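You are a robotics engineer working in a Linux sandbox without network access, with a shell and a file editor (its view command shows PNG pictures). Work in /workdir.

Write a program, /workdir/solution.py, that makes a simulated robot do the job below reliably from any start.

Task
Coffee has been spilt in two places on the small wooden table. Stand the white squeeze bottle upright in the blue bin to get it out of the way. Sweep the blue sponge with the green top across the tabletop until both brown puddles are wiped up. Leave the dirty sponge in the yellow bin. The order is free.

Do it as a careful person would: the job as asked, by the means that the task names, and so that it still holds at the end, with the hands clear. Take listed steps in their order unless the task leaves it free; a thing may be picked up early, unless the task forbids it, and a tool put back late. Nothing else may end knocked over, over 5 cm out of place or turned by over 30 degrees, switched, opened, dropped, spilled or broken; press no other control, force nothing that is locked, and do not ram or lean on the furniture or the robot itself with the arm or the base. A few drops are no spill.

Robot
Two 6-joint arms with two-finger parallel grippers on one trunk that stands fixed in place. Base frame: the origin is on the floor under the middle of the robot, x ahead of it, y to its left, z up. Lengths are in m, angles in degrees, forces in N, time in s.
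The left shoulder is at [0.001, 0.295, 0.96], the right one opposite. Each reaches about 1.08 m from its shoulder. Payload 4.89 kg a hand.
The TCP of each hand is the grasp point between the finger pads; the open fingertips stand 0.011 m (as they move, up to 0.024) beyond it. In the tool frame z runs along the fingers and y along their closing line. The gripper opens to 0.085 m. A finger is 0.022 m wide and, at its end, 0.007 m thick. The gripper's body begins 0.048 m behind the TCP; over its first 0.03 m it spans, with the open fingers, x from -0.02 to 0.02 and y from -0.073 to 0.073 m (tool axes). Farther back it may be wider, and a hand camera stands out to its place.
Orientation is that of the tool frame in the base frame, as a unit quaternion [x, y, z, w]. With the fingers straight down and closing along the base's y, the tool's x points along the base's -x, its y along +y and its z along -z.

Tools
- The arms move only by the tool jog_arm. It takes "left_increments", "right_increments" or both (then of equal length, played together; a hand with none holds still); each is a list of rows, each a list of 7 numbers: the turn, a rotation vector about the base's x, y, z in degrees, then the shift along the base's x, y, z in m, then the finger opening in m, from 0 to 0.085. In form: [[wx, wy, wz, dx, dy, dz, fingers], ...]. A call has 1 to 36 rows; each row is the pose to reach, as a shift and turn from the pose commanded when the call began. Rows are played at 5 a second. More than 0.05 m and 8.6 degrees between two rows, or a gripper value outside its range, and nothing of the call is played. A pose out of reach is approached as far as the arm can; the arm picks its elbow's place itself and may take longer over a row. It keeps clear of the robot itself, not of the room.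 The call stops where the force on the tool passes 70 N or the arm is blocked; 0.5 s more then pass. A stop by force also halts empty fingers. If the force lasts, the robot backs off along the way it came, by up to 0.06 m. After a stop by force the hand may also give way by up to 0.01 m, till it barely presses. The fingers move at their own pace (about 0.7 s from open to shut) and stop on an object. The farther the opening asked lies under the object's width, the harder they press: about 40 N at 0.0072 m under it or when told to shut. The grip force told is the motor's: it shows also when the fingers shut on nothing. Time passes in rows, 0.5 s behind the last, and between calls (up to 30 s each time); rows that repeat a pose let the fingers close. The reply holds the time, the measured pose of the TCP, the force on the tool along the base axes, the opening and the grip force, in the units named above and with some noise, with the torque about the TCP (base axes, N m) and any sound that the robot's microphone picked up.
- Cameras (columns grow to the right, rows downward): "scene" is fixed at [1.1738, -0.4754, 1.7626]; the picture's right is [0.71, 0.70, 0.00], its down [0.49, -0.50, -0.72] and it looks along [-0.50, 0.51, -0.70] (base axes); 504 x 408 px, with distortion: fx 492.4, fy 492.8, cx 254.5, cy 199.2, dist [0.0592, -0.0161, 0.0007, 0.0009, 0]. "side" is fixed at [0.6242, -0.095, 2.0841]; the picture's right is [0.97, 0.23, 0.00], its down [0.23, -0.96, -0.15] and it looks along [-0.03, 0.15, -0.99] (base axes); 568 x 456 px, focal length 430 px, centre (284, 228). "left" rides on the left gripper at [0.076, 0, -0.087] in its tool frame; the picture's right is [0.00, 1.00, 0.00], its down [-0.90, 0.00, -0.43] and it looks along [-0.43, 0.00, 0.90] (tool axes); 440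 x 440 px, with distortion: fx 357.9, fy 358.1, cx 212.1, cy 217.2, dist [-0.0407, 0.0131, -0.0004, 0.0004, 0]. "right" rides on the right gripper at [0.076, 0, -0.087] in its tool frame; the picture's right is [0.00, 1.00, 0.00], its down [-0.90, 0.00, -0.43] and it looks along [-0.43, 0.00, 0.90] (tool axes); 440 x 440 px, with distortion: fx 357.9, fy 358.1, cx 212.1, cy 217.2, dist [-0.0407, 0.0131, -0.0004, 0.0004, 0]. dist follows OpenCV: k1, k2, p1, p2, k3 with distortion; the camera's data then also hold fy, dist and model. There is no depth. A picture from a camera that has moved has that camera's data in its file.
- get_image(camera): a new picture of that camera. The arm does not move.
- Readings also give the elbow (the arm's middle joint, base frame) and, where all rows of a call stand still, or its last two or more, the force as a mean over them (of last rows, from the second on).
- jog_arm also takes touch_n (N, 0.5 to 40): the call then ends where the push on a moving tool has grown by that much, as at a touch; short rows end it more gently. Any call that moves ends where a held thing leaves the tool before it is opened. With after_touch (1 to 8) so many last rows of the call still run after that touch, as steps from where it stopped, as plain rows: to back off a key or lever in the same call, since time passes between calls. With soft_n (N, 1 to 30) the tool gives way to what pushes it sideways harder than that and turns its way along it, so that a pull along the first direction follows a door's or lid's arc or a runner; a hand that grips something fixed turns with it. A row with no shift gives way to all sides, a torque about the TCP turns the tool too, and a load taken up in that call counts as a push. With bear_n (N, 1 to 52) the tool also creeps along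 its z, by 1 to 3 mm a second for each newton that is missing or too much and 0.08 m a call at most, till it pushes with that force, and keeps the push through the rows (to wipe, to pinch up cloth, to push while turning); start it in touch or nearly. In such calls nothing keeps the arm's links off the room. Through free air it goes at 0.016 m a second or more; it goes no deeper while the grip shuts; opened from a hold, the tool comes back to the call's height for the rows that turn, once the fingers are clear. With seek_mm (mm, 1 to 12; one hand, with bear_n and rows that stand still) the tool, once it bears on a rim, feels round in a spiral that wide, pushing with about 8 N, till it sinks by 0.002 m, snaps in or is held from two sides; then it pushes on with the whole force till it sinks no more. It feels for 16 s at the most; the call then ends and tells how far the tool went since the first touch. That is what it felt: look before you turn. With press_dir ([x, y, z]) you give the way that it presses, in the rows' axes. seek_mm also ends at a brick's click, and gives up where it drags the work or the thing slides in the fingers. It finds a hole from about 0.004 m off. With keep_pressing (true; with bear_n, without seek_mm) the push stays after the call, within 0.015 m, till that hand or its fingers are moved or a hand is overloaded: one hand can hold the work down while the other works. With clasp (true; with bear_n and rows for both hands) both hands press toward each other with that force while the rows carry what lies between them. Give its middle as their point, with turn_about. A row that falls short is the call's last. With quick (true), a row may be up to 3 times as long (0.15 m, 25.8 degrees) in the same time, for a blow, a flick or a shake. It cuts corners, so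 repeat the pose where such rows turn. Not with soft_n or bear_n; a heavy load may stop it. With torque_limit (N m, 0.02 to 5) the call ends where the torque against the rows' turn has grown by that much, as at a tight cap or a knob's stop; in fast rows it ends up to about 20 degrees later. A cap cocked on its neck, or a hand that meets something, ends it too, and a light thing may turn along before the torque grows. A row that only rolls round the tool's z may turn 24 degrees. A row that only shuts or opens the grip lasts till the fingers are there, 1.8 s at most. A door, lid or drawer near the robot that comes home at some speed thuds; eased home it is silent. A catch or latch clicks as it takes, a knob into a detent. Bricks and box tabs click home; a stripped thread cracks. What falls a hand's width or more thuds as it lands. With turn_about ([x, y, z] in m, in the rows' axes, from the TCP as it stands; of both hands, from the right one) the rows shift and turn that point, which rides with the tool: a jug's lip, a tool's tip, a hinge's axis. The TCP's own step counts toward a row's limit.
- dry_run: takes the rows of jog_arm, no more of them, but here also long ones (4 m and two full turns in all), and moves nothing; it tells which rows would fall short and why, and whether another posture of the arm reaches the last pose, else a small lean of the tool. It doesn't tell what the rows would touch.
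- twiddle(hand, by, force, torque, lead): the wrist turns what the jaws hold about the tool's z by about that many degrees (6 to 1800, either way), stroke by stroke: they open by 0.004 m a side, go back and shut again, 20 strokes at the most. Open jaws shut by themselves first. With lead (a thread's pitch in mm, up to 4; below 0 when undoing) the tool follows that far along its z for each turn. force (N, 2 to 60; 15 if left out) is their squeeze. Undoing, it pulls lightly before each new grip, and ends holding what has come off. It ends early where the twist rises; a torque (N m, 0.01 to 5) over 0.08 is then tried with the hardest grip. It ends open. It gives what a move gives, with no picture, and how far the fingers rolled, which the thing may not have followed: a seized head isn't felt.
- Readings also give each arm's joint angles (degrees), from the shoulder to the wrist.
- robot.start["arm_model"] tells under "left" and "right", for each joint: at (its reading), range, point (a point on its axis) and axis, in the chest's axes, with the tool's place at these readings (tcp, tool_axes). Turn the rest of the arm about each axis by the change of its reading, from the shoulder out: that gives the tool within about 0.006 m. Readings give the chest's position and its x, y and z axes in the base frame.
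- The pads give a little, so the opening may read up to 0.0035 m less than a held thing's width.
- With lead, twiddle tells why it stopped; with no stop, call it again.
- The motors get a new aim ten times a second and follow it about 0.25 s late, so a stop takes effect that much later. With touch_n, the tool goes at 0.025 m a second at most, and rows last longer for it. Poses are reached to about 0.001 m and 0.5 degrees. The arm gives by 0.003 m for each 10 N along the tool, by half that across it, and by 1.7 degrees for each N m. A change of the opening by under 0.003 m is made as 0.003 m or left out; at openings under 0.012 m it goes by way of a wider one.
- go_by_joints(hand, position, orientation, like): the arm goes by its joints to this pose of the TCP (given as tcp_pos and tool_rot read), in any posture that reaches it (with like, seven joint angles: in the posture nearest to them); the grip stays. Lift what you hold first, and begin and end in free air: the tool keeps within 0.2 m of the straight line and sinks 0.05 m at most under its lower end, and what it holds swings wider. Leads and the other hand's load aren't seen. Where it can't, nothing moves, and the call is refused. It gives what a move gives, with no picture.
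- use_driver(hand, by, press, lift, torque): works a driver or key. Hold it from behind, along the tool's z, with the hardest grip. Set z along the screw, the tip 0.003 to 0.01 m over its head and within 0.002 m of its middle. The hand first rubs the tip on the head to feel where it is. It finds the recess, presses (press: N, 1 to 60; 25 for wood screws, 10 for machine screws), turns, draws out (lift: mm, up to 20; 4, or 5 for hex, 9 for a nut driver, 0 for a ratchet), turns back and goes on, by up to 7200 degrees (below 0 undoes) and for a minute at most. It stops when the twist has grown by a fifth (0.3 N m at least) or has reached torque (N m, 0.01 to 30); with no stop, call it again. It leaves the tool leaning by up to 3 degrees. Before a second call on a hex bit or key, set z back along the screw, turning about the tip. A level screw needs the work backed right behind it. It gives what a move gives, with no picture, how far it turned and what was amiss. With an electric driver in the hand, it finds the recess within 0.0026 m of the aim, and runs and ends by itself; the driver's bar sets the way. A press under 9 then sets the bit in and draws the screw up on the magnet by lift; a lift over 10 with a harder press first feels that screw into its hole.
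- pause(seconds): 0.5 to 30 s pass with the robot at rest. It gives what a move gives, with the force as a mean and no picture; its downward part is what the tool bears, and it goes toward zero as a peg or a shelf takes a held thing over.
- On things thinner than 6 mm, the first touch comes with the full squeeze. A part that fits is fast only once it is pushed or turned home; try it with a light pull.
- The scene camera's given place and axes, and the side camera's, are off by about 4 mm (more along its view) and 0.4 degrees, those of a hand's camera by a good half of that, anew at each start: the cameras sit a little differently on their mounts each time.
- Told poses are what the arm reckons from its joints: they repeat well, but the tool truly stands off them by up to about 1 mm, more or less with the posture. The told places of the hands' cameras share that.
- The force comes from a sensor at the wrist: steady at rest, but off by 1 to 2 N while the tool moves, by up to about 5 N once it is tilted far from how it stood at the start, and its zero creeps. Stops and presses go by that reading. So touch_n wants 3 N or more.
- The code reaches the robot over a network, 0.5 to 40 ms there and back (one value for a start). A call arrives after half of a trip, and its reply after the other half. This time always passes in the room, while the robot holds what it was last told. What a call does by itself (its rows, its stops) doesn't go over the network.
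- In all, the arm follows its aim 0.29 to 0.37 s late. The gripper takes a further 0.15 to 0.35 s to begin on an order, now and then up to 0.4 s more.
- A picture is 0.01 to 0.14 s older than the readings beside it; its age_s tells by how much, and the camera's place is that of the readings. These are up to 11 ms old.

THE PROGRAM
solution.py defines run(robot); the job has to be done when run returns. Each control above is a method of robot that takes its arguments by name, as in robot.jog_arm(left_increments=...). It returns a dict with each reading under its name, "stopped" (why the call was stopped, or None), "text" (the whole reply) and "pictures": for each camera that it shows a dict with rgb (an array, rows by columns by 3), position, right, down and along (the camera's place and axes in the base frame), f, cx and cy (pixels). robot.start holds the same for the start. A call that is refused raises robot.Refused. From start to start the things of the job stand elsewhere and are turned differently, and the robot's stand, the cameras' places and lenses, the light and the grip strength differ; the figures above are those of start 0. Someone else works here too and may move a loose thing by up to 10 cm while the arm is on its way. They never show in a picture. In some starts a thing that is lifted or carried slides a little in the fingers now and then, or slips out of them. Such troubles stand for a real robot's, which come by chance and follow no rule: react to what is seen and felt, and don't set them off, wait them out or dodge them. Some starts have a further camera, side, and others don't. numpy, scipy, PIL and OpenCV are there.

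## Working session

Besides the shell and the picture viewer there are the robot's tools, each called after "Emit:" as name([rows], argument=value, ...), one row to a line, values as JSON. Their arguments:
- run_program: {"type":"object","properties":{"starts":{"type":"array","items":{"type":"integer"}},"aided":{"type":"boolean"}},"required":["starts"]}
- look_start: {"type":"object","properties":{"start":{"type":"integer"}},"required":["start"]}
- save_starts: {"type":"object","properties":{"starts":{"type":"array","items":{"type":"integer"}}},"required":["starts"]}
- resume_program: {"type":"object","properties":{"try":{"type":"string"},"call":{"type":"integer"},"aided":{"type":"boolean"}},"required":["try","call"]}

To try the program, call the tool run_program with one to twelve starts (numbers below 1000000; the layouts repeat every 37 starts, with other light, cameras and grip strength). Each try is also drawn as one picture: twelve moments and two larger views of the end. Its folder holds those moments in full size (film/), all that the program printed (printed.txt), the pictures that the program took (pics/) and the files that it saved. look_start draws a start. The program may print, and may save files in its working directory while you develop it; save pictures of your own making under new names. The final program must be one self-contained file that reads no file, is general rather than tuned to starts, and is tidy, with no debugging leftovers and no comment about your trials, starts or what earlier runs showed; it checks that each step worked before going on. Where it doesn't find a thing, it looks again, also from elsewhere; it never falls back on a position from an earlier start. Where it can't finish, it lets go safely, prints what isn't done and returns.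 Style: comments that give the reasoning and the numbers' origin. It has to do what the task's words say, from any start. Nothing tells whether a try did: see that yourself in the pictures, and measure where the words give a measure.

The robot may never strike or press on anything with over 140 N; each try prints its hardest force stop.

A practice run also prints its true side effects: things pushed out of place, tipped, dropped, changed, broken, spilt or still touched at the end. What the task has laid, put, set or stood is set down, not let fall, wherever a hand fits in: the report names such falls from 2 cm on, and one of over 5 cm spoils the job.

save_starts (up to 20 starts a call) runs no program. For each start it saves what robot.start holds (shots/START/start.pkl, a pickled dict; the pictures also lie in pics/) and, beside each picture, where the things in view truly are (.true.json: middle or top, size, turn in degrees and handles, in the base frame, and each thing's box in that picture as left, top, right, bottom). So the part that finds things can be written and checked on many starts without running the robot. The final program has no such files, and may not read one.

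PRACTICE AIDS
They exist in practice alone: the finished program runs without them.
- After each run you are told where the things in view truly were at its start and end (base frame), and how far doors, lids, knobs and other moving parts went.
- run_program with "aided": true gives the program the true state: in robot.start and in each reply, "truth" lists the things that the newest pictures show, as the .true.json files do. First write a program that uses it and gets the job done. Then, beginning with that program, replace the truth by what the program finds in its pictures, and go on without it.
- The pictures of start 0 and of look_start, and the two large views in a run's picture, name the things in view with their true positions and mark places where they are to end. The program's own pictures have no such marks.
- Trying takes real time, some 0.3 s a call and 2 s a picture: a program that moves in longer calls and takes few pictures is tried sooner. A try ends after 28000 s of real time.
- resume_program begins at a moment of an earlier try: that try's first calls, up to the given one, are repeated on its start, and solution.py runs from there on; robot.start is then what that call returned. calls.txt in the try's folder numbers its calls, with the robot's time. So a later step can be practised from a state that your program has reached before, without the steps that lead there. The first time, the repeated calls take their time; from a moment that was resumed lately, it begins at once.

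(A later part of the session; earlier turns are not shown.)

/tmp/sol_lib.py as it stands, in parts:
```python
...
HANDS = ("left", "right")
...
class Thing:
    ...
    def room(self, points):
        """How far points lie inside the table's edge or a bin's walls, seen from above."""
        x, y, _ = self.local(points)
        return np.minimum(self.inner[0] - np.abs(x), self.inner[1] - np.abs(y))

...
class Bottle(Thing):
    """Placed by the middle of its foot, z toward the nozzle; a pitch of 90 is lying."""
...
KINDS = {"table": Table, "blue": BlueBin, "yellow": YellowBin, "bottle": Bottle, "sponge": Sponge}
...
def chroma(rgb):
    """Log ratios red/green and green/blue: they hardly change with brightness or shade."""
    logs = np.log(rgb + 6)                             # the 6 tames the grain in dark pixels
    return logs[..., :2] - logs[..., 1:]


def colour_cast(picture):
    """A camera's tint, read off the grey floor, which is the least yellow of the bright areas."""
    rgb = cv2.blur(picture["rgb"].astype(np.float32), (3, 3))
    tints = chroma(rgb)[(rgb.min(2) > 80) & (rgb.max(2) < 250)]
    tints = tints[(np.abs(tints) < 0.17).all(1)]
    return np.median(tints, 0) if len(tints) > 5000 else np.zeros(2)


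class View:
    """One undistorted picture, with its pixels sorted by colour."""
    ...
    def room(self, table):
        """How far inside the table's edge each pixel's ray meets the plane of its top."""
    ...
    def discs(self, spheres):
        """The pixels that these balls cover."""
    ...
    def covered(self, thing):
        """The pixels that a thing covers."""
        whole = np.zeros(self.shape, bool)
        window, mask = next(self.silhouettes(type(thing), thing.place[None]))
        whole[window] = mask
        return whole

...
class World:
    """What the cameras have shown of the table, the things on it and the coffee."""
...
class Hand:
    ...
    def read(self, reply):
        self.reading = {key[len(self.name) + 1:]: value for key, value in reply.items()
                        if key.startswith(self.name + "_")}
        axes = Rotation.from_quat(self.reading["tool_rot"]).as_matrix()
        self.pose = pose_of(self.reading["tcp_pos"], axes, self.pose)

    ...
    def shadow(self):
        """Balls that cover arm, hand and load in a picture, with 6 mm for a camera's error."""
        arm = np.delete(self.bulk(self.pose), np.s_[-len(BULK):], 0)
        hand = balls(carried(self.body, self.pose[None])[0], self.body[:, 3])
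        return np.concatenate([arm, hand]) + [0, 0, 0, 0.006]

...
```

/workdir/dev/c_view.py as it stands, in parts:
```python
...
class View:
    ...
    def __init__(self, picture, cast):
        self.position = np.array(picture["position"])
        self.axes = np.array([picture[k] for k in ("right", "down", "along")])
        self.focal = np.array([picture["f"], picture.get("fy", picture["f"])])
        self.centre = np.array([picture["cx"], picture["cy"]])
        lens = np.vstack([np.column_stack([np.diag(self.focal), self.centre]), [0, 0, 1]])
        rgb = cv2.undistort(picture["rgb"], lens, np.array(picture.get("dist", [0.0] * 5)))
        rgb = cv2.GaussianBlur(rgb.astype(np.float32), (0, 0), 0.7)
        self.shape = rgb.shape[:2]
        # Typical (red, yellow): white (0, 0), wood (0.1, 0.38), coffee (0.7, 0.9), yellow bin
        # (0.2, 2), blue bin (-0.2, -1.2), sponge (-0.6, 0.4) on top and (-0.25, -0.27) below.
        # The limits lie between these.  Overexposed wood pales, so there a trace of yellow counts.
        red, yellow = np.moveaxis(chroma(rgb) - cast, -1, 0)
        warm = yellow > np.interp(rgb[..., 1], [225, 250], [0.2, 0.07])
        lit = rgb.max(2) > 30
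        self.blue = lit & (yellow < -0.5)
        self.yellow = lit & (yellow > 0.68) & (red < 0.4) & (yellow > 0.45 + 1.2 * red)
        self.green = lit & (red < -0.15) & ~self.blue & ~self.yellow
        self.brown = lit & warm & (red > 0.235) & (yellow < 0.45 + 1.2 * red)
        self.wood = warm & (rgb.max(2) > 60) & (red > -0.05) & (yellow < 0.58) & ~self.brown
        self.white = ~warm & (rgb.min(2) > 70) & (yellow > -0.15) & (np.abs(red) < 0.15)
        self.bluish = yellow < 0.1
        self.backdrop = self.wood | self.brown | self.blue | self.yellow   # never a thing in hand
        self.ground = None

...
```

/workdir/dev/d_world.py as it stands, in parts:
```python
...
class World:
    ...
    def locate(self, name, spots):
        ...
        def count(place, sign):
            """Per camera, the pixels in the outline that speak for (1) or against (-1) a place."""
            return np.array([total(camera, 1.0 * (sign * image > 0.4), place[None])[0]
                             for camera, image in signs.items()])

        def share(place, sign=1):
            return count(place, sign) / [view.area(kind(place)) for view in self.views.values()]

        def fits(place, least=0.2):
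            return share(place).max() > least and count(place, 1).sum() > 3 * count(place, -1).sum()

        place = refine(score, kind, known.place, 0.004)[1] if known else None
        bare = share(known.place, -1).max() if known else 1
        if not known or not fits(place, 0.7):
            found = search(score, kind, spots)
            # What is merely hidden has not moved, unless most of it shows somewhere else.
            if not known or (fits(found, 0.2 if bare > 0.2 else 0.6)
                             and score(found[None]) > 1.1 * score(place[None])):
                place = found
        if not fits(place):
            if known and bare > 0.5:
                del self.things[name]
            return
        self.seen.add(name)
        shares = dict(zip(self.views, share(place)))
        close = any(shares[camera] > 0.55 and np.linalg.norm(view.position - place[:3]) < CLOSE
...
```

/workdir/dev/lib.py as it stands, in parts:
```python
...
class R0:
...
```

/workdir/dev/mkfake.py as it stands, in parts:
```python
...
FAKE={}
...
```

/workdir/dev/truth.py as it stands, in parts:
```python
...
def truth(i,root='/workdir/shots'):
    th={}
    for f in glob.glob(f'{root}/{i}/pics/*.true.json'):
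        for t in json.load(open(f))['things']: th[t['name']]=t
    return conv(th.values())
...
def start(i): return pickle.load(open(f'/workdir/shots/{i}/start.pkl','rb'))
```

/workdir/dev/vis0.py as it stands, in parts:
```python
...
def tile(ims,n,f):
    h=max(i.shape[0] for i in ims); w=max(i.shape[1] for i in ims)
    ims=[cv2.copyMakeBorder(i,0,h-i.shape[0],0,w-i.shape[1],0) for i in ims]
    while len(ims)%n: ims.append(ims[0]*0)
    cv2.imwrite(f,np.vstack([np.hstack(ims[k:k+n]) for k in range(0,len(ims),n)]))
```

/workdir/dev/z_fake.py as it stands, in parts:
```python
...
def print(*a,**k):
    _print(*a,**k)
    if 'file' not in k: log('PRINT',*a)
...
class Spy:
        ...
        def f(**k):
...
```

```bash
cd /workdir/dev && cat t_start.py t_miss.py build.sh z_log.py mkfake.py z_fake.py ends.py lib.py truth.py
```

```text
from lib import *
import os
ids=sorted(int(x) for x in os.listdir('/workdir/shots') if x.isdigit())
side=int(sys.argv[1]); E={}
for i in ids:
    r=R0(i)
    if 'side' not in r.start['pictures']: print(i,'has no side')
    if not side: r.start['pictures'].pop('side',None)
    w=World(r); T=truth(i); msg=[]
    if 'table' not in w.things: print(i,'NO TABLE'); continue
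    for n in ('blue','yellow','bottle','sponge'):
        if n not in w.things: msg.append(f'{n} MISSING'); continue
        if n not in T: continue
        t=w.things[n]; e=np.linalg.norm(t.at[:2]-T[n][:2])*1000; y=abs(wrap(t.yaw-T[n][3],180))*(n!='bottle'); E.setdefault(n,[]).append((e,y))
        if e>15 or y>8 or t.pitch: msg.append(f'{n} {e:.0f}mm {y:.0f}deg p{t.pitch:.0f}')
    p=[int(m.sum()) for m in patches(w.coffee,30)]
    if len(p)!=2 or min(p)<400: msg.append(f'puddles {p}')
    if msg: print(i,msg,flush=True)
print({n:(np.median(v,0).round(1).tolist(),np.max(v,0).round(1).tolist()) for n,v in E.items()},len(ids))
from lib import *
from vis0 import tile
ims=[]
for i,side in ((210,1),(228,0)):
    r=R0(i)
    if not side: r.start['pictures'].pop('side')
    w=World(r); T=truth(i); B=Bottle(T['bottle']*[1,1,1,0,0]); print(i,T['bottle'],w.casts)
    row=[];row2=[]
    for c in ('scene','side','left','right'):
        if c not in w.views: row.append(np.zeros((400,480,3),np.uint8)); row2.append(row[-1]); continue
        v=w.views[c]; e=w.evidence(v,'bottle'); m=v.covered(B)
        print(c,'area',int(v.area(B)),'pos',((e>.4)&m).sum(),'neg',((e<-.4)&m).sum(), 'rgb',np.median(r.start['pictures'][c]['rgb'][m],0) if m.any() else None)
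        im=r.start['pictures'][c]['rgb'][...,::-1].copy(); k=cv2.cvtColor(((e+1)*127).astype(np.uint8),cv2.COLOR_GRAY2BGR)
        cv2.drawContours(k,cv2.findContours(m.astype(np.uint8),0,1)[0],-1,(0,0,255),1)
        row.append(cv2.resize(im,(480,400))); row2.append(cv2.resize(k,(480,400)))
    ims+=row+row2
tile(ims,4,'/workdir/dev/v.png')
cd /workdir/dev && cat a_head.py b_geom.py c_view.py d_world.py e_hand.py f_job.py $1 > ../solution.py

# ---- dev only
import sys, time, builtins, pickle
LOG=open('log.txt','w'); NOW={'t':0,'n':0}; TRUE={}
def log(*a): print(f"{NOW['t']:6.1f} #{NOW['n']}",*a,file=LOG,flush=True)
def fmt(x):
    if isinstance(x,np.ndarray): return str(x.round(3).tolist()) if x.size<=6 else f'<{x.shape}>'
    if isinstance(x,Hand): return x.name
    if isinstance(x,(World,)): return ''
    if isinstance(x,Grip): return f'G{tuple(round(float(v),3) for v in x)}'
    if isinstance(x,(list,tuple)): return '['+' '.join(map(fmt,x[:4]))+']'
    if isinstance(x,float): return f'{x:.3f}'
    return getattr(x,'__name__',str(x))
def spy(name,obj=None,before=False):
    f=getattr(obj,name) if obj else globals()[name]
    def g(*a,**k):
        if before: log('>',name,*map(fmt,a))
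        t=time.process_time(); r=f(*a,**k)
        if not before: log(name,*map(fmt,a),'->',fmt(r),fmt(a[0].pose) if name=='feel_to' else '',f'({time.process_time()-t:.1f})')
        return r
    g.__name__=name
    setattr(obj,name,g) if obj else globals().__setitem__(name,g)
for n in ('go','pick','let_go','back_off','look_at'): spy(n,Hand,True)
for n in ('feel_to','still_holds'): spy(n,Hand)
for n in ('plan_bottle','plan_hop','plan_discard','find_puddles','wipe'): spy(n)
for n in ('sweep','put_aside','recover','pass_on','persist'): spy(n,None,True)
_ti=Trouble.__init__
def ti(s,*a): _ti(s,*a); log('TROUBLE',*a)
Trouble.__init__=ti
_cs=Hand.check_seat
def cs(h,v):
    if h.seat is not None: log('seat',h.load,round((v.backdrop&h.seat).sum()/max(h.seat.sum(),1),3),h.seat.sum())
    _cs(h,v)
Hand.check_seat=cs
_take=World.take_in; LAST={}
def take_in(w,p):
    t=time.process_time(); _take(w,p); now={k:fmt(t.place) for k,t in w.things.items()}
    ch={k:now.get(k) for k in {*now,*LAST} if now.get(k)!=LAST.get(k)}
    err={k:(round(1000*float(np.linalg.norm(w.things[k].at[:2]-TRUE[k][:2]))),round(float(wrap(w.things[k].yaw-TRUE[k][3],180)),1)*(k!='bottle')) for k in ch if k in TRUE and k in w.things}
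    log('LOOK',''.join(c[:2] for c in p),ch or '',f'ERR{err}' if err else '','unseen',[k for k in w.things if k not in w.seen and k!='table'],'coffee',w.coffee.sum() if hasattr(w,'coffee') else None,f'({time.process_time()-t:.1f})'); LAST.clear(); LAST.update(now)
World.take_in=take_in
_print=print
def print(*a,**k):
    _print(*a,**k)
    if 'file' not in k: log('PRINT',*a)
def note(things):
    for t in things or []:
        n={'squeeze bottle':'bottle','parts bin':'blue','reject cell bin':'yellow','sponge':'sponge'}.get(t['name'])
        if not n: continue
        yaw=t.get('yaw') or 0
        if n=='sponge':
            k=np.array(t['corners']); e=max([k[1]-k[0],k[2]-k[1]],key=lambda v:np.hypot(*v[:2])); yaw=float(azimuth_of(e))
        c=np.array([*t['centre'],yaw])
        if n not in TRUE or np.abs(TRUE[n][:3]-c[:3]).max()>.002: log('   TRUE',n,t['centre'],round(yaw,1),t.get('tilt'))
        TRUE[n]=c
class Spy:
    def __init__(s,r): s.r=r; s.start=r.start; s.Refused=r.Refused; note(r.start.get('truth'))
    def __getattr__(s,n):
        def f(**k):
            try: r=getattr(s.r,n)(**k)
            except s.Refused as e: log('REFUSED',n,e); raise
            NOW['n']+=1; NOW['t']=r.get('t',NOW['t'])
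            if r.get('stopped') and 'as much as was asked' not in r['stopped']: log('STOP',r['stopped'])
            for line in r['text'].split('\n'):
                if 'sound' in line or 'heard' in line: log('SOUND',line)
            if n=='get_image': note(r.get('truth'))
            return r
        return f
_run=run
def run(robot): _run(Spy(robot)); log('END')
import sys; from truth import *
sc=dict(a.split('=') for a in sys.argv[1:])
tab=[(truth(int(i)%37)['bottle'][:2].round(3).tolist()+truth(int(i)%37)['blue'][:2].round(3).tolist(),s) for i,s in sc.items()]
open('z_fake.py','w').write(open('z_log.py').read()+'\nTAB='+repr(tab)+'''
FAKE={}
_run2=run
def run(robot):
    T={t['name']:t['centre'][:2] for t in robot.start['truth']}
    key=np.array(T.get('squeeze bottle',[0,0])+T.get('parts bin',[0,0]))
    parts=min(TAB,key=lambda r:np.abs(key-r[0]).sum())[1].split(','); log('SCENARIO',parts)
    for p in parts: k,*v=p.split(':'); FAKE[k]=[float(x) for x in v]
    if 'noside' in FAKE: robot.start['pictures'].pop('side',None)
    _run2(robot)
ON={}
def activate(w,name,hand):
    if name not in FAKE or name not in w.things: return
    dist,shift=FAKE.pop(name); real=w.things[name]; rng=np.random.default_rng(1)
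    for _ in range(300):
        p=real.place.copy(); p[:3]+=shift*level(azimuth_of(hand.arm.base-real.at)+rng.uniform(-100,100)); p[3]+=rng.uniform(-20,20); t=KINDS[name](p)
        pts=np.concatenate([np.linspace(a,b,6) for a in t.corners()[::3] for b in t.corners()[::3]])
        if w.things['table'].room(t.at)>.06 and all(o.distance(pts).min()>.03 for n,o in w.things.items() if n not in('table',name)) and np.linalg.norm(t.at[:2]-hand.pose[:2])>.15: break
    else: log('NO FAKE'); return
    w.things[name]=t; ON[name]=(t,dist,hand); log('FAKE',name,fmt(real.place),'->',fmt(t.place))
_locate=World.locate
def locate(w,name,spots):
    if name in ON:
        t,dist,hand=ON[name]
        if min(np.linalg.norm(h.pose[:3]-t.at-[0,0,.08]) for h in w.hands)>dist: w.seen.add(name); return
        del ON[name]; log('MOVED NOW',name)
    _locate(w,name,spots)
World.locate=locate
_pick=Hand.pick
def pick(h,name,*a): activate(h.world,name,h); return _pick(h,name,*a)
Hand.pick=pick
_lift=lift_over_rim
def lift_over_rim(h): activate(h.world,'blue',h); return _lift(h)
_disc=discard_sponge
def discard_sponge(w): activate(w,'yellow',sponge_hands(w)[0]); return _disc(w)
def drop(h,tilt=0):
    log('DROP',h.load,fmt(h.pose)); keep=h.opening
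    if tilt: _follow(h,[h.pose+[0,0,0,0,-tilt,0]])
    for h.opening in (OPEN,keep): h.read(h.world.robot.jog_arm(**h.rows(np.tile(h.pose,(6,1)))))
    h.world.stale=True
    if not h.squeezes(): raise Trouble('dev drop')
_follow=Hand.follow; N={'b':0,'s':0}
def follow(h,path,step=.03):
    if h.load=='bottle' and step==.045 and 'dropbeside' in FAKE:
        t,=FAKE.pop('dropbeside'); _follow(h,path[:1],step); drop(h,t)
    _follow(h,path,step)
    if h.load=='bottle' and step==.045 and 'dropin' in FAKE: t,=FAKE.pop('dropin'); drop(h,t)
    if h.load=='bottle' and step==.03 and 'droplow' in FAKE: t,=FAKE.pop('droplow'); drop(h,t)
    if h.load=='sponge' and step==.03 and 'dropsponge' in FAKE and h.pose[2]>TABLE_Z+FAKE['dropsponge'][0]: t=FAKE.pop('dropsponge')[1]; drop(h,t)
Hand.follow=follow
''')

# ---- dev only
import sys, time, builtins, pickle
LOG=open('log.txt','w'); NOW={'t':0,'n':0}; TRUE={}
def log(*a): print(f"{NOW['t']:6.1f} #{NOW['n']}",*a,file=LOG,flush=True)
def fmt(x):
    if isinstance(x,np.ndarray): return str(x.round(3).tolist()) if x.size<=6 else f'<{x.shape}>'
    if isinstance(x,Hand): return x.name
    if isinstance(x,(World,)): return ''
    if isinstance(x,Grip): return f'G{tuple(round(float(v),3) for v in x)}'
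    if isinstance(x,(list,tuple)): return '['+' '.join(map(fmt,x[:4]))+']'
    if isinstance(x,float): return f'{x:.3f}'
    return getattr(x,'__name__',str(x))
def spy(name,obj=None,before=False):
    f=getattr(obj,name) if obj else globals()[name]
    def g(*a,**k):
        if before: log('>',name,*map(fmt,a))
        t=time.process_time(); r=f(*a,**k)
        if not before: log(name,*map(fmt,a),'->',fmt(r),fmt(a[0].pose) if name=='feel_to' else '',f'({time.process_time()-t:.1f})')
        return r
    g.__name__=name
    setattr(obj,name,g) if obj else globals().__setitem__(name,g)
for n in ('go','pick','let_go','back_off','look_at'): spy(n,Hand,True)
for n in ('feel_to','still_holds'): spy(n,Hand)
for n in ('plan_bottle','plan_hop','plan_discard','find_puddles','wipe'): spy(n)
for n in ('sweep','put_aside','recover','pass_on','persist'): spy(n,None,True)
_ti=Trouble.__init__
def ti(s,*a): _ti(s,*a); log('TROUBLE',*a)
Trouble.__init__=ti
_cs=Hand.check_seat
def cs(h,v):
    if h.seat is not None: log('seat',h.load,round((v.backdrop&h.seat).sum()/max(h.seat.sum(),1),3),h.seat.sum())
    _cs(h,v)
Hand.check_seat=cs
_take=World.take_in; LAST={}
def take_in(w,p):
    t=time.process_time(); _take(w,p); now={k:fmt(t.place) for k,t in w.things.items()}
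    ch={k:now.get(k) for k in {*now,*LAST} if now.get(k)!=LAST.get(k)}
    err={k:(round(1000*float(np.linalg.norm(w.things[k].at[:2]-TRUE[k][:2]))),round(float(wrap(w.things[k].yaw-TRUE[k][3],180)),1)*(k!='bottle')) for k in ch if k in TRUE and k in w.things}
    log('LOOK',''.join(c[:2] for c in p),ch or '',f'ERR{err}' if err else '','unseen',[k for k in w.things if k not in w.seen and k!='table'],'coffee',w.coffee.sum() if hasattr(w,'coffee') else None,f'({time.process_time()-t:.1f})'); LAST.clear(); LAST.update(now)
World.take_in=take_in
_print=print
def print(*a,**k):
    _print(*a,**k)
    if 'file' not in k: log('PRINT',*a)
def note(things):
    for t in things or []:
        n={'squeeze bottle':'bottle','parts bin':'blue','reject cell bin':'yellow','sponge':'sponge'}.get(t['name'])
        if not n: continue
        yaw=t.get('yaw') or 0
        if n=='sponge':
            k=np.array(t['corners']); e=max([k[1]-k[0],k[2]-k[1]],key=lambda v:np.hypot(*v[:2])); yaw=float(azimuth_of(e))
        c=np.array([*t['centre'],yaw])
        if n not in TRUE or np.abs(TRUE[n][:3]-c[:3]).max()>.002: log('   TRUE',n,t['centre'],round(yaw,1),t.get('tilt'))
        TRUE[n]=c
class Spy:
    def __init__(s,r): s.r=r; s.start=r.start; s.Refused=r.Refused; note(r.start.get('truth'))
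    def __getattr__(s,n):
        def f(**k):
            try: r=getattr(s.r,n)(**k)
            except s.Refused as e: log('REFUSED',n,e); raise
            NOW['n']+=1; NOW['t']=r.get('t',NOW['t'])
            if r.get('stopped') and 'as much as was asked' not in r['stopped']: log('STOP',r['stopped'])
            for line in r['text'].split('\n'):
                if 'sound' in line or 'heard' in line: log('SOUND',line)
            if n=='get_image': note(r.get('truth'))
            return r
        return f
_run=run
def run(robot): _run(Spy(robot)); log('END')

TAB=[([0.691, -0.073, 0.774, -0.166], 'bottle:0.22:0.08,sponge:0.2:0.09,yellow:0.22:0.08'), ([0.697, -0.107, 0.883, -0.029], 'blue:0.24:0.08,sponge:0.3:0.05,noside'), ([0.711, 0.014, 0.8, -0.114], 'bottle:0.3:0.05,blue:0.2:0.05,yellow:0.3:0.09,noside'), ([0.371, 0.001, 0.728, -0.102], 'dropbeside:0,dropsponge:0.12:0'), ([0.647, 0.135, 0.723, -0.162], 'droplow:0,dropin:0,dropsponge:0.05:0'), ([0.525, -0.087, 0.78, -0.189], 'dropbeside:35,noside')]
FAKE={}
_run2=run
def run(robot):
    T={t['name']:t['centre'][:2] for t in robot.start['truth']}
    key=np.array(T.get('squeeze bottle',[0,0])+T.get('parts bin',[0,0]))
    parts=min(TAB,key=lambda r:np.abs(key-r[0]).sum())[1].split(','); log('SCENARIO',parts)
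    for p in parts: k,*v=p.split(':'); FAKE[k]=[float(x) for x in v]
    if 'noside' in FAKE: robot.start['pictures'].pop('side',None)
    _run2(robot)
ON={}
def activate(w,name,hand):
    if name not in FAKE or name not in w.things: return
    dist,shift=FAKE.pop(name); real=w.things[name]; rng=np.random.default_rng(1)
    for _ in range(300):
        p=real.place.copy(); p[:3]+=shift*level(azimuth_of(hand.arm.base-real.at)+rng.uniform(-100,100)); p[3]+=rng.uniform(-20,20); t=KINDS[name](p)
        pts=np.concatenate([np.linspace(a,b,6) for a in t.corners()[::3] for b in t.corners()[::3]])
        if w.things['table'].room(t.at)>.06 and all(o.distance(pts).min()>.03 for n,o in w.things.items() if n not in('table',name)) and np.linalg.norm(t.at[:2]-hand.pose[:2])>.15: break
    else: log('NO FAKE'); return
    w.things[name]=t; ON[name]=(t,dist,hand); log('FAKE',name,fmt(real.place),'->',fmt(t.place))
_locate=World.locate
def locate(w,name,spots):
    if name in ON:
        t,dist,hand=ON[name]
        if np.linalg.norm(hand.pose[:3]-t.at-[0,0,.08])>dist: w.seen.add(name); return
        del ON[name]; log('MOVED NOW',name)
    _locate(w,name,spots)
World.locate=locate
_pick=Hand.pick
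def pick(h,name,*a): activate(h.world,name,h); return _pick(h,name,*a)
Hand.pick=pick
_lift=lift_over_rim
def lift_over_rim(h): activate(h.world,'blue',h); return _lift(h)
_disc=discard_sponge
def discard_sponge(w): activate(w,'yellow',sponge_hands(w)[0]); return _disc(w)
def drop(h,tilt=0):
    log('DROP',h.load,fmt(h.pose)); keep=h.opening
    if tilt: _follow(h,[h.pose+[0,0,0,0,-tilt,0]])
    for h.opening in (OPEN,keep): h.read(h.world.robot.jog_arm(**h.rows(np.tile(h.pose,(6,1)))))
    h.world.stale=True
    if not h.squeezes(): raise Trouble('dev drop')
_follow=Hand.follow; N={'b':0,'s':0}
def follow(h,path,step=.03):
    if h.load=='bottle' and step==.045 and 'dropbeside' in FAKE:
        t,=FAKE.pop('dropbeside'); _follow(h,path[:1],step); drop(h,t)
    _follow(h,path,step)
    if h.load=='bottle' and step==.045 and 'dropin' in FAKE: t,=FAKE.pop('dropin'); drop(h,t)
    if h.load=='bottle' and step==.03 and 'droplow' in FAKE: t,=FAKE.pop('droplow'); drop(h,t)
    if h.load=='sponge' and step==.03 and 'dropsponge' in FAKE and h.pose[2]>TABLE_Z+FAKE['dropsponge'][0]: t=FAKE.pop('dropsponge')[1]; drop(h,t)
Hand.follow=follow
import sys,glob,re; sys.path.insert(0,'/workdir/dev')
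from vis0 import *
ims=[]
runs=[d for p in sys.argv[1:] for d in sorted(glob.glob(f'/workdir/runs/{p}_start*'),key=lambda d:int(d.split('start')[1]))]
for d in runs:
    f=sorted(glob.glob(d+'/pics/*_scene.png'))[-1]; im=cv2.imread(f); im=cv2.resize(im,(480,388),interpolation=cv2.INTER_AREA)
    cv2.putText(im,d.split('/')[-1],(5,20),0,.6,(0,0,255),2); ims.append(im)
tile(ims,4,'/workdir/dev/v.png')
import sys,time; sys.path.insert(0,'/workdir/dev')
_src=''.join(open('/workdir/dev/'+f).read() for f in('a_head.py','b_geom.py','c_view.py','d_world.py','e_hand.py','f_job.py'))
open('/tmp/sol_lib.py','w').write(_src); exec(compile(_src,'/tmp/sol_lib.py','exec'))
from truth import *
np.set_printoptions(suppress=True,linewidth=200)
class R0:
    def __init__(s,i): s.start=start(i)
import json,glob,pickle,numpy as np
def truth(i,root='/workdir/shots'):
    th={}
    for f in glob.glob(f'{root}/{i}/pics/*.true.json'):
        for t in json.load(open(f))['things']: th[t['name']]=t
    return conv(th.values())
def conv(things):
    o={}
    for t in things:
        c=t['centre']
        if t['name']=='sponge':
            k=np.array(t['corners']); e=[k[1]-k[0],k[2]-k[1]]; e=max(e,key=lambda v:np.hypot(*v[:2]))
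            o['sponge']=np.array([c[0],c[1],c[2],np.degrees(np.arctan2(e[1],e[0])),0])
        else:
            n={'squeeze bottle':'bottle','parts bin':'blue','reject cell bin':'yellow'}[t['name']]
            o[n]=np.array([c[0],c[1],0.9,t['yaw'],t['tilt']])
    return o
def start(i): return pickle.load(open(f'/workdir/shots/{i}/start.pkl','rb'))
```

```bash
cd /workdir/dev && cat > t_warm.py <<'EOF'
from lib import *
import os
ids=sorted(int(x) for x in os.listdir('/workdir/shots') if x.isdigit())
rows=[]
for i in ids:
    r=R0(i); T=truth(i)
    if 'bottle' not in T: continue
    B=Bottle(T['bottle']*[1,1,1,0,0])
    for c,p in r.start['pictures'].items():
        cast=colour_cast(p); v=View(p,cast); m=ndimage.binary_erosion(v.covered(B),iterations=5 if c in HANDS else 3)
        if m.sum()<150: continue
        rows.append((v.wood[m].mean(),v.white[m].mean(),i,c,int(m.sum()),cast.round(2)))
rows.sort(key=lambda r:-r[0])
for r in rows[:20]: print(r)
EOF
OMP_NUM_THREADS=1 python t_warm.py
```

```text
(np.float64(0.23501287237955132), np.float64(0.7649871276204487), 228, 'right', 2719, array([-0.04, -0.04], dtype=float32))
(np.float64(0.14249456127628715), np.float64(0.46809282088469906), 228, 'left', 2758, array([-0.09, -0.08], dtype=float32))
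(np.float64(0.13689700130378096), np.float64(0.863102998696219), 217, 'side', 767, array([-0.03,  0.  ], dtype=float32))
(np.float64(0.11938266000907853), np.float64(0.8806173399909215), 215, 'left', 2203, array([-0.01, -0.01], dtype=float32))
(np.float64(0.085), np.float64(0.915), 210, 'scene', 1000, array([-0.04, -0.06], dtype=float32))
(np.float64(0.07894736842105263), np.float64(0.9210526315789473), 204, 'scene', 1102, array([0.  , 0.01], dtype=float32))
(np.float64(0.07596153846153846), np.float64(0.9240384615384616), 224, 'scene', 1040, array([-0.04, -0.02], dtype=float32))
(np.float64(0.07058823529411765), np.float64(0.9294117647058824), 231, 'scene', 765, array([-0.04, -0.04], dtype=float32))
(np.float64(0.06506024096385542), np.float64(0.9349397590361446), 218, 'side', 415, array([0.02, 0.06], dtype=float32))
(np.float64(0.0639763779527559), np.float64(0.9360236220472441), 33, 'scene', 1016, array([-0.04, -0.04], dtype=float32))
(np.float64(0.06125356125356125), np.float64(0.9387464387464387), 1, 'side', 702, array([-0.04, -0.02], dtype=float32))
(np.float64(0.0611183355006502), np.float64(0.9388816644993498), 236, 'side', 769, array([-0.03, -0.03], dtype=float32))
(np.float64(0.05921052631578947), np.float64(0.9407894736842105), 32, 'scene', 1064, array([-0.04, -0.02], dtype=float32))
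(np.float64(0.05038022813688213), np.float64(0.9344106463878327), 12, 'scene', 1052, array([0.02, 0.05], dtype=float32))
(np.float64(0.0498046875), np.float64(0.9501953125), 236, 'scene', 1024, array([-0.01, -0.02], dtype=float32))
(np.float64(0.04276315789473684), np.float64(0.8273026315789473), 234, 'scene', 608, array([-0.04, -0.01], dtype=float32))
(np.float64(0.04234527687296417), np.float64(0.9576547231270358), 25, 'side', 921, array([0.02, 0.01], dtype=float32))
(np.float64(0.04213036565977742), np.float64(0.9578696343402225), 0, 'scene', 1258, array([-0.04, -0.04], dtype=float32))
(np.float64(0.03923625681913554), np.float64(0.580360889634914), 239, 'left', 4766, array([-0.02, -0.03], dtype=float32))
(np.float64(0.037298387096774195), np.float64(0.9627016129032258), 213, 'scene', 992, array([-0.  ,  0.01], dtype=float32))
```

```bash
cd /workdir/dev && cat > t_warm2.py <<'EOF'
from lib import *
from vis0 import tile
ims=[]
for i,c in ((228,'right'),(228,'left'),(215,'left'),(217,'side')):
    r=R0(i); T=truth(i); B=Bottle(T['bottle']*[1,1,1,0,0]); p=r.start['pictures'][c]; cast=colour_cast(p); v=View(p,cast)
    lens=np.vstack([np.column_stack([np.diag(v.focal),v.centre]),[0,0,1]]); rgb=cv2.undistort(p['rgb'],lens,np.array(p.get('dist',[0.]*5))); f=cv2.GaussianBlur(rgb.astype(np.float32),(0,0),.7)
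    m=ndimage.binary_erosion(v.covered(B),iterations=5 if c in HANDS else 3); bad=m&v.wood
    ch=chroma(f)-cast
    ring=ndimage.binary_dilation(v.covered(B),iterations=25)&~ndimage.binary_dilation(v.covered(B),iterations=10)&v.wood
    print(i,c,'cast',cast,'bad rgb',np.median(f[bad],0),'chroma',np.percentile(ch[bad],[10,50,90],axis=0).round(2).tolist(),'| good',np.median(f[m&~bad],0),'| wood',np.median(f[ring],0),np.percentile(ch[ring],[5,50,90],axis=0).round(2).tolist())
    im=rgb[...,::-1].copy(); k=im.copy(); k[v.wood]=(0,100,200); k[v.white]=(255,255,255)
    cv2.drawContours(k,cv2.findContours(v.covered(B).astype(np.uint8),0,1)[0],-1,(0,0,255),1)
    ims+=[cv2.resize(im,(440,440)),cv2.resize(k,(440,440))]
tile(ims,4,'/workdir/dev/v.png')
EOF
OMP_NUM_THREADS=1 python t_warm2.py
```

```text
228 right cast [-0.04478359 -0.04182816] bad rgb [251.44116 249.05014 234.94623] chroma [[0.05, 0.08], [0.05, 0.1], [0.06, 0.11]] | good [253.74324 253.8468  253.4625 ] | wood [253.90613 253.3259  191.86057] [[0.04, 0.19], [0.05, 0.31], [0.15, 0.38]]
228 left cast [-0.08765507 -0.08359337] bad rgb [245.27615 253.96637 254.29926] chroma [[0.03, 0.08], [0.06, 0.08], [0.08, 0.09]] | good [129.00177 133.38876 133.72032] | wood [201.1305  188.42899 144.11868] [[0.14, 0.28], [0.15, 0.33], [0.17, 0.38]]
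215 left cast [-0.00924921 -0.0058279 ] bad rgb [254.77946 250.09773 227.81602] chroma [[0.01, 0.08], [0.03, 0.1], [0.05, 0.11]] | good [246.79192 235.6658  219.08032] | wood [254.35812 240.61728 167.96512] [[0.01, 0.24], [0.06, 0.34], [0.15, 0.39]]
217 side cast [-0.02649879  0.00499201] bad rgb [252.07913 246.19824 220.15067] chroma [[0.03, 0.08], [0.05, 0.1], [0.14, 0.33]] | good [253.95467 253.88844 246.26486] | wood [242.435   211.9644  143.44615] [[0.1, 0.32], [0.15, 0.37], [0.17, 0.42]]
```

View /workdir/dev/v.png

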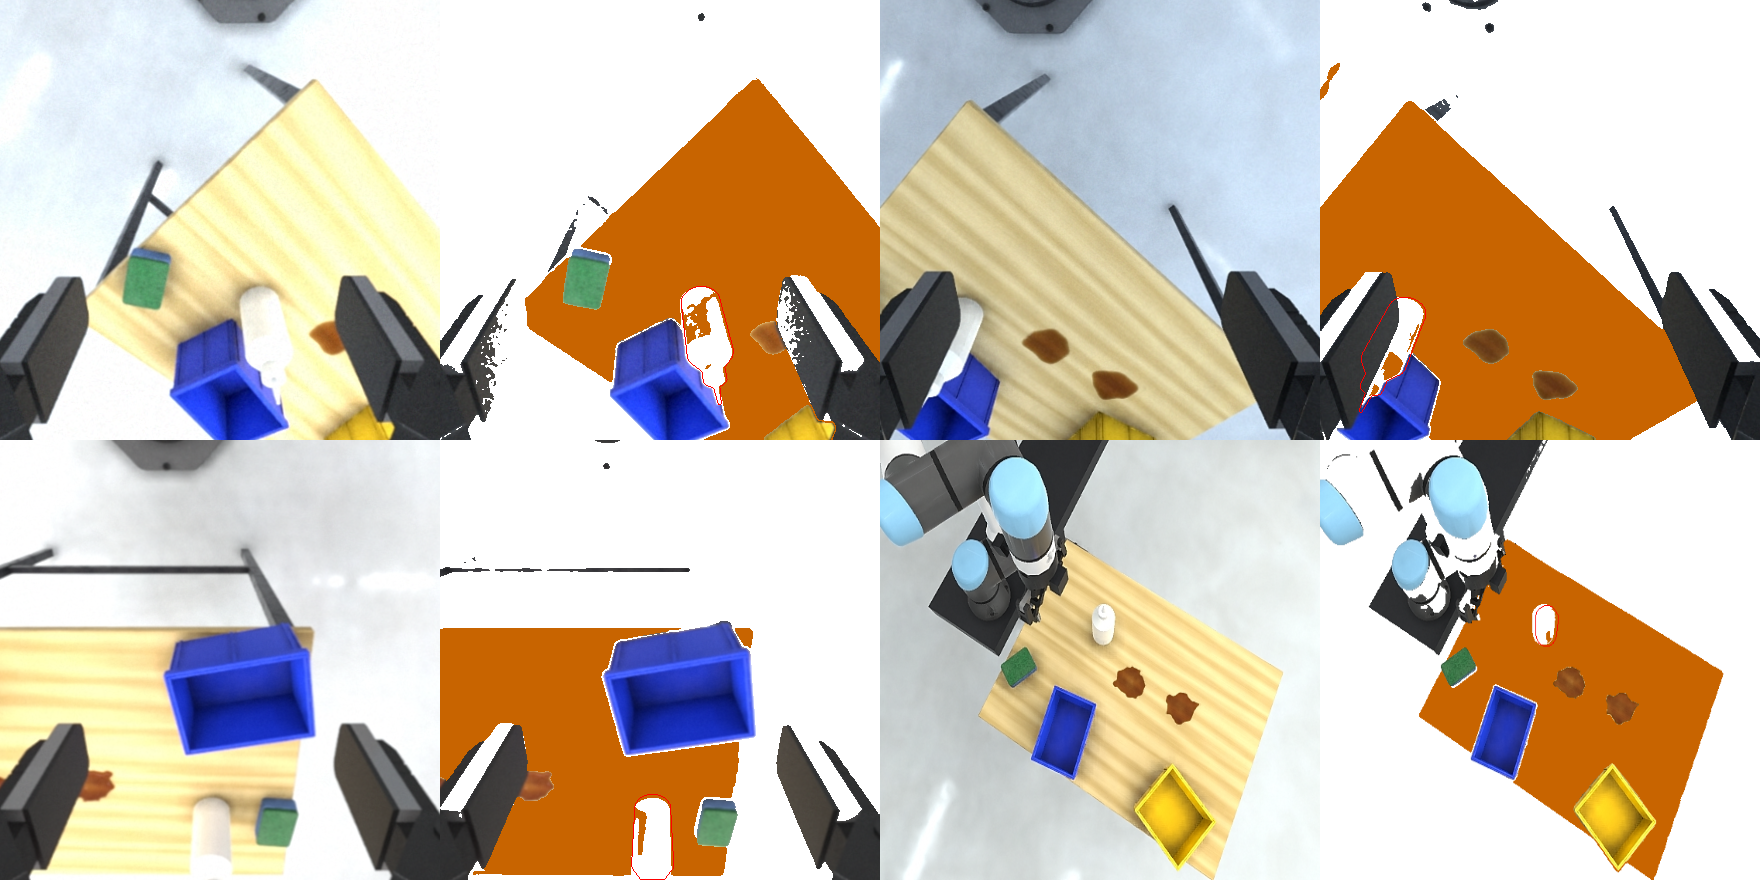

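```bash
cd /workdir/dev && cat > t_warm3.py <<'EOF'
from lib import *
import os
ids=sorted(int(x) for x in os.listdir('/workdir/shots') if x.isdigit())
W=[];B_=[]
for i in ids:
    r=R0(i); T=truth(i)
    if len(T)<4: continue
    w=World(r); B=Bottle(T['bottle']*[1,1,1,0,0])
    robot=np.concatenate([h.shadow() for h in w.hands])
    for c,p in r.start['pictures'].items():
        v=w.views[c]; cast=w.casts[c]
        lens=np.vstack([np.column_stack([np.diag(v.focal),v.centre]),[0,0,1]]); rgb=cv2.undistort(p['rgb'],lens,np.array(p.get('dist',[0.]*5))); f=cv2.GaussianBlur(rgb.astype(np.float32),(0,0),.7)
        y=(chroma(f)-cast)[...,1]; br=f[...,1]>238
        m=ndimage.binary_erosion(v.covered(B),iterations=7 if c in HANDS else 5)&br
        t=(v.room(w.things['table'])>.03)&~ndimage.binary_dilation(v.covered(B)|v.discs(robot),iterations=12)&br
        for n in ('blue','yellow','sponge'): t&=~ndimage.binary_dilation(v.covered(KINDS[n](T[n])),iterations=8)
        if t.sum()>200: W.append((np.percentile(y[t],[1,10,50]).round(2).tolist(),i,c,int(t.sum()),round(float(cast[1]),2)))
        if m.sum()>50: B_.append((np.percentile(y[m],[90,75,50]).round(2).tolist(),i,c,int(m.sum()),round(float(cast[1]),2)))
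print('wood'); [print(x) for x in sorted(W)[:22]]; print(len(W))
print('bottle'); [print(x) for x in sorted(B_)[::-1][:14]]; print(len(B_))
EOF
OMP_NUM_THREADS=1 timeout 560 python t_warm3.py
```

```text
wood
([0.16, 0.21, 0.31], 0, 'scene', 27194, -0.04)
([0.18, 0.22, 0.31], 221, 'scene', 25230, -0.03)
([0.19, 0.22, 0.3], 228, 'right', 24242, -0.04)
([0.22, 0.26, 0.33], 215, 'left', 13075, -0.01)
([0.24, 0.27, 0.31], 211, 'scene', 10242, 0.0)
([0.24, 0.27, 0.31], 231, 'scene', 6792, -0.04)
([0.25, 0.28, 0.31], 33, 'scene', 12559, -0.04)
([0.26, 0.27, 0.29], 7, 'scene', 1611, 0.01)
([0.26, 0.29, 0.31], 16, 'scene', 6323, -0.04)
([0.27, 0.28, 0.28], 32, 'scene', 290, -0.02)
([0.27, 0.28, 0.28], 220, 'scene', 227, -0.04)
([0.27, 0.28, 0.3], 203, 'scene', 4360, -0.01)
([0.27, 0.29, 0.32], 32, 'right', 9275, 0.04)
([0.28, 0.29, 0.3], 5, 'scene', 2468, 0.01)
([0.28, 0.29, 0.3], 23, 'scene', 2535, -0.01)
([0.28, 0.29, 0.3], 28, 'right', 4323, 0.01)
([0.28, 0.29, 0.31], 223, 'right', 3602, -0.04)
([0.28, 0.3, 0.32], 14, 'right', 8822, -0.0)
([0.28, 0.3, 0.32], 235, 'right', 3821, -0.01)
([0.29, 0.3, 0.31], 19, 'scene', 2822, 0.03)
([0.29, 0.3, 0.31], 24, 'scene', 3164, -0.03)
([0.3, 0.31, 0.32], 21, 'right', 1306, 0.01)
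30
bottle
([0.1, 0.09, 0.05], 228, 'right', 2161, -0.04)
([0.1, 0.09, 0.03], 215, 'left', 937, -0.01)
([0.09, 0.08, 0.08], 228, 'left', 475, -0.08)
([0.09, 0.05, 0.01], 204, 'scene', 279, 0.01)
([0.09, 0.04, 0.0], 217, 'side', 475, 0.0)
([0.08, 0.08, 0.03], 239, 'left', 1095, -0.03)
([0.08, 0.07, 0.04], 33, 'scene', 458, -0.04)
([0.08, 0.07, 0.01], 211, 'scene', 403, 0.0)
([0.08, 0.07, 0.01], 36, 'scene', 207, 0.03)
([0.08, 0.06, 0.06], 210, 'scene', 336, -0.06)
([0.08, 0.03, 0.02], 26, 'left', 1213, 0.02)
([0.08, 0.03, 0.01], 6, 'left', 653, 0.01)
([0.07, 0.06, 0.05], 2, 'scene', 966, 0.01)
([0.07, 0.06, 0.03], 232, 'scene', 365, -0.03)
162
```

```bash
cd /workdir/dev && python - <<'EOF'
s=open('c_view.py').read()
s=s.replace('''        # The limits lie between these.  Overexposed wood pales, so there a trace of yellow counts.
        red, yellow = np.moveaxis(chroma(rgb) - cast, -1, 0)
        warm = yellow > np.interp(rgb[..., 1], [225, 250], [0.2, 0.07])
''','''        # The limits lie between these.  Overexposed wood pales to 0.16 and comes close to white
        # in warm light (0.1), so there a band from 0.07 to 0.13 counts as neither.
        red, yellow = np.moveaxis(chroma(rgb) - cast, -1, 0)
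        glare = np.interp(rgb[..., 1], [225, 250], [0, 1])
        warm, cool = yellow > 0.2 - 0.07 * glare, yellow < 0.2 - 0.13 * glare
''')
s=s.replace("self.white = ~warm & ","self.white = cool & ")
open('c_view.py','w').write(s)
s=open('d_world.py').read()
s=s.replace('''        def fits(place, least=0.2):
            return share(place).max() > least and count(place, 1).sum() > 3 * count(place, -1).sum()
''','''        def fits(place, least=0.2, odds=1.5):      # the cameras' errors alone can cost 1 in 3
            return (share(place).max() > least
                    and count(place, 1).sum() > odds * count(place, -1).sum())
''')
s=s.replace("not fits(place, 0.7):","not fits(place, 0.7, 3):")
s=s.replace('''            if not known or (fits(found, 0.2 if bare > 0.2 else 0.6)
''','''            if not known or ((fits(found) if bare > 0.2 else fits(found, 0.6, 3))
''')
open('d_world.py','w').write(s)
EOF
nproc; (OMP_NUM_THREADS=1 python t_start.py 1 > /tmp/s1.txt 2>&1 &  OMP_NUM_THREADS=1 python t_start.py 0 > /tmp/s0.txt 2>&1; wait); cat /tmp/s1.txt /tmp/s0.txt
```

```text
2
{'blue': ([2.4, 0.5], [8.0, 2.5]), 'yellow': ([3.2, 0.4], [8.6, 2.8]), 'bottle': ([1.9, 0.0], [6.7, 0.0]), 'sponge': ([2.4, 0.7], [7.6, 2.3])} 77
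{'blue': ([3.1, 0.5], [9.8, 3.6]), 'yellow': ([5.1, 0.6], [10.3, 4.7]), 'bottle': ([2.0, 0.0], [6.2, 0.0]), 'sponge': ([2.4, 0.8], [7.8, 3.5])} 77
```

```bash
cd /workdir/dev && python - <<'EOF'
s=open('mkfake.py').read()
s=s.replace("Hand.follow=follow\n","""Hand.follow=follow
_ev=World.evidence; FOUND=set()
def evidence(w,view,name):
    FOUND.update(w.things); e=_ev(w,view,name)
    return 0*e if 'hide' in FAKE and name in ('bottle','sponge','yellow') and name not in FOUND and view.position[2]>1.325 else e
World.evidence=evidence
_mc=World.map_coffee; _fp=find_puddles
def map_coffee(w,view):
    if 'hide' not in FAKE or (view.position[2]<1.325 and 'fp' in FOUND): _mc(w,view)
World.map_coffee=map_coffee
def find_puddles(*a): FOUND.add('fp'); return _fp(*a)
""")
open('mkfake.py','w').write(s)
EOF
python mkfake.py 1=bottle:0.22:0.08,yellow:0.22:0.08 3=blue:0.24:0.08,sponge:0.3:0.05,noside 18=noside 24=noside 228=noside 210=noside,hide 8=noside,hide 35=noside 21=noside && sh build.sh z_fake.py && python -c "import ast;ast.parse(open('/workdir/solution.py').read())"
```

```text
(no output)
```

Emit:
run_program(starts=[1,3,18,24,228,210,8,35,21], aided=true)

```text
start 1: the program ran to its end; ended at 242 s after 256 calls; force stops 0; side effects: none; picture: runs/027_start1/film.png
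truly, at the start (base frame, m): squeeze bottle middle [0.691, -0.073, 1.0], turned -66.0 degrees; parts bin middle [0.774, -0.166, 0.955], turned -135.0 degrees; sponge middle [0.46, -0.054, 0.916]; reject cell bin middle [0.983, 0.085, 0.945], turned -134.0 degrees
truly, at the end (base frame, m): squeeze bottle middle [0.773, -0.17, 1.004], turned -87.0 degrees; parts bin middle [0.774, -0.166, 0.955], turned -135.0 degrees; sponge middle [0.976, 0.086, 0.92]; reject cell bin middle [0.983, 0.085, 0.945], turned -134.0 degrees

start 3: the program ran to its end; ended at 322 s after 300 calls; force stops 0; side effects: none; picture: runs/027_start3/film.png
truly, at the start (base frame, m): squeeze bottle middle [0.697, -0.107, 1.0], turned -57.0 degrees; parts bin middle [0.883, -0.029, 0.955], turned 149.0 degrees; sponge middle [0.729, -0.298, 0.916]; reject cell bin middle [1.036, 0.162, 0.945], turned -128.0 degrees
truly, at the end (base frame, m): squeeze bottle middle [0.883, -0.028, 1.004], turned -68.0 degrees; parts bin middle [0.883, -0.029, 0.955], turned 149.0 degrees; sponge middle [1.033, 0.165, 0.92]; reject cell bin middle [1.036, 0.162, 0.945], turned -128.0 degrees

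start 18: the program ran to its end; ended at 360 s after 324 calls; force stops 0; side effects: none; picture: runs/027_start18/film.png
truly, at the start (base frame, m): squeeze bottle middle [0.591, 0.002, 1.0], turned 24.0 degrees; parts bin middle [0.729, -0.09, 0.955], turned 140.0 degrees; sponge middle [0.679, -0.321, 0.916]; reject cell bin middle [0.949, -0.014, 0.945], turned -150.0 degrees
truly, at the end (base frame, m): squeeze bottle middle [0.729, -0.091, 1.004], turned 34.0 degrees; parts bin middle [0.729, -0.09, 0.955], turned 140.0 degrees; sponge middle [0.932, -0.019, 0.92]; reject cell bin middle [0.949, -0.014, 0.945], turned -150.0 degrees

start 24: the program ran to its end; ended at 223 s after 206 calls; force stops 0; side effects: none; picture: runs/027_start24/film.png
truly, at the start (base frame, m): squeeze bottle middle [0.44, 0.037, 1.0], turned 178.0 degrees; parts bin middle [0.873, -0.068, 0.955], turned 149.0 degrees; sponge middle [0.528, -0.072, 0.916]; reject cell bin middle [1.082, 0.187, 0.945], turned 25.0 degrees
truly, at the end (base frame, m): squeeze bottle middle [0.876, -0.062, 1.004], turned 159.0 degrees; parts bin middle [0.873, -0.068, 0.955], turned 149.0 degrees; sponge middle [1.078, 0.179, 0.92]; reject cell bin middle [1.082, 0.187, 0.945], turned 25.0 degrees

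start 228: the program ran to its end; ended at 279 s after 257 calls; force stops 0; side effects: none; picture: runs/027_start228/film.png
truly, at the start (base frame, m): squeeze bottle middle [0.698, -0.036, 1.0], turned 26.0 degrees; parts bin middle [0.839, -0.088, 0.955], turned -148.0 degrees; sponge middle [0.639, -0.226, 0.916]; reject cell bin middle [1.071, 0.233, 0.945], turned 54.0 degrees
truly, at the end (base frame, m): squeeze bottle middle [0.844, -0.092, 1.004], turned 19.0 degrees; parts bin middle [0.839, -0.088, 0.955], turned -148.0 degrees; sponge middle [1.079, 0.258, 0.92]; reject cell bin middle [1.071, 0.233, 0.945], turned 54.0 degrees

start 210: the program ran to its end; ended at 334 s after 331 calls; force stops 0; side effects: none; picture: runs/027_start210/film.png
truly, at the start (base frame, m): squeeze bottle middle [0.916, 0.078, 1.0], turned 1.0 degrees; parts bin middle [0.533, 0.277, 0.955], turned 91.0 degrees; sponge middle [0.651, 0.119, 0.916]; reject cell bin middle [0.532, -0.285, 0.945], turned 96.0 degrees
truly, at the end (base frame, m): squeeze bottle middle [0.533, 0.276, 1.004], turned 23.0 degrees; parts bin middle [0.533, 0.277, 0.955], turned 90.0 degrees; sponge middle [0.516, -0.279, 0.92]; reject cell bin middle [0.532, -0.285, 0.945], turned 96.0 degrees

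start 8: the program ran to its end; ended at 297 s after 277 calls; force stops 0; side effects: none; picture: runs/027_start8/film.png
truly, at the start (base frame, m): squeeze bottle middle [0.595, 0.004, 1.0], turned 80.0 degrees; parts bin middle [0.756, -0.237, 0.955], turned -40.0 degrees; sponge middle [0.462, -0.107, 0.916]; reject cell bin middle [1.003, -0.073, 0.945], turned -116.0 degrees
truly, at the end (base frame, m): squeeze bottle middle [0.755, -0.237, 1.004], turned 61.0 degrees; parts bin middle [0.756, -0.237, 0.955], turned -40.0 degrees; sponge middle [1.013, -0.09, 0.92]; reject cell bin middle [1.003, -0.073, 0.945], turned -116.0 degrees

start 35: the program ran to its end; ended at 327 s after 309 calls; force stops 0; side effects: none; picture: runs/027_start35/film.png
truly, at the start (base frame, m): squeeze bottle middle [0.373, 0.047, 1.0], turned 129.0 degrees; parts bin middle [0.735, -0.191, 0.955], turned 21.0 degrees; sponge middle [0.531, -0.035, 0.916]; reject cell bin middle [0.863, 0.013, 0.945], turned 177.0 degrees
truly, at the end (base frame, m): squeeze bottle middle [0.735, -0.192, 1.004], turned 150.0 degrees; parts bin middle [0.735, -0.191, 0.955], turned 21.0 degrees; sponge middle [0.869, 0.019, 0.92]; reject cell bin middle [0.863, 0.013, 0.945], turned 177.0 degrees

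start 21: the program ran to its end; ended at 280 s after 261 calls; force stops 0; side effects: none; picture: runs/027_start21/film.png
truly, at the start (base frame, m): squeeze bottle middle [0.48, 0.057, 1.0], turned -25.0 degrees; parts bin middle [0.858, -0.059, 0.955], turned -43.0 degrees; sponge middle [0.751, -0.157, 0.916]; reject cell bin middle [1.022, 0.009, 0.945], turned -47.0 degrees
truly, at the end (base frame, m): squeeze bottle middle [0.856, -0.057, 1.004], turned -45.0 degrees; parts bin middle [0.858, -0.059, 0.955], turned -43.0 degrees; sponge middle [1.033, 0.017, 0.92]; reject cell bin middle [1.022, 0.009, 0.945], turned -47.0 degrees
```

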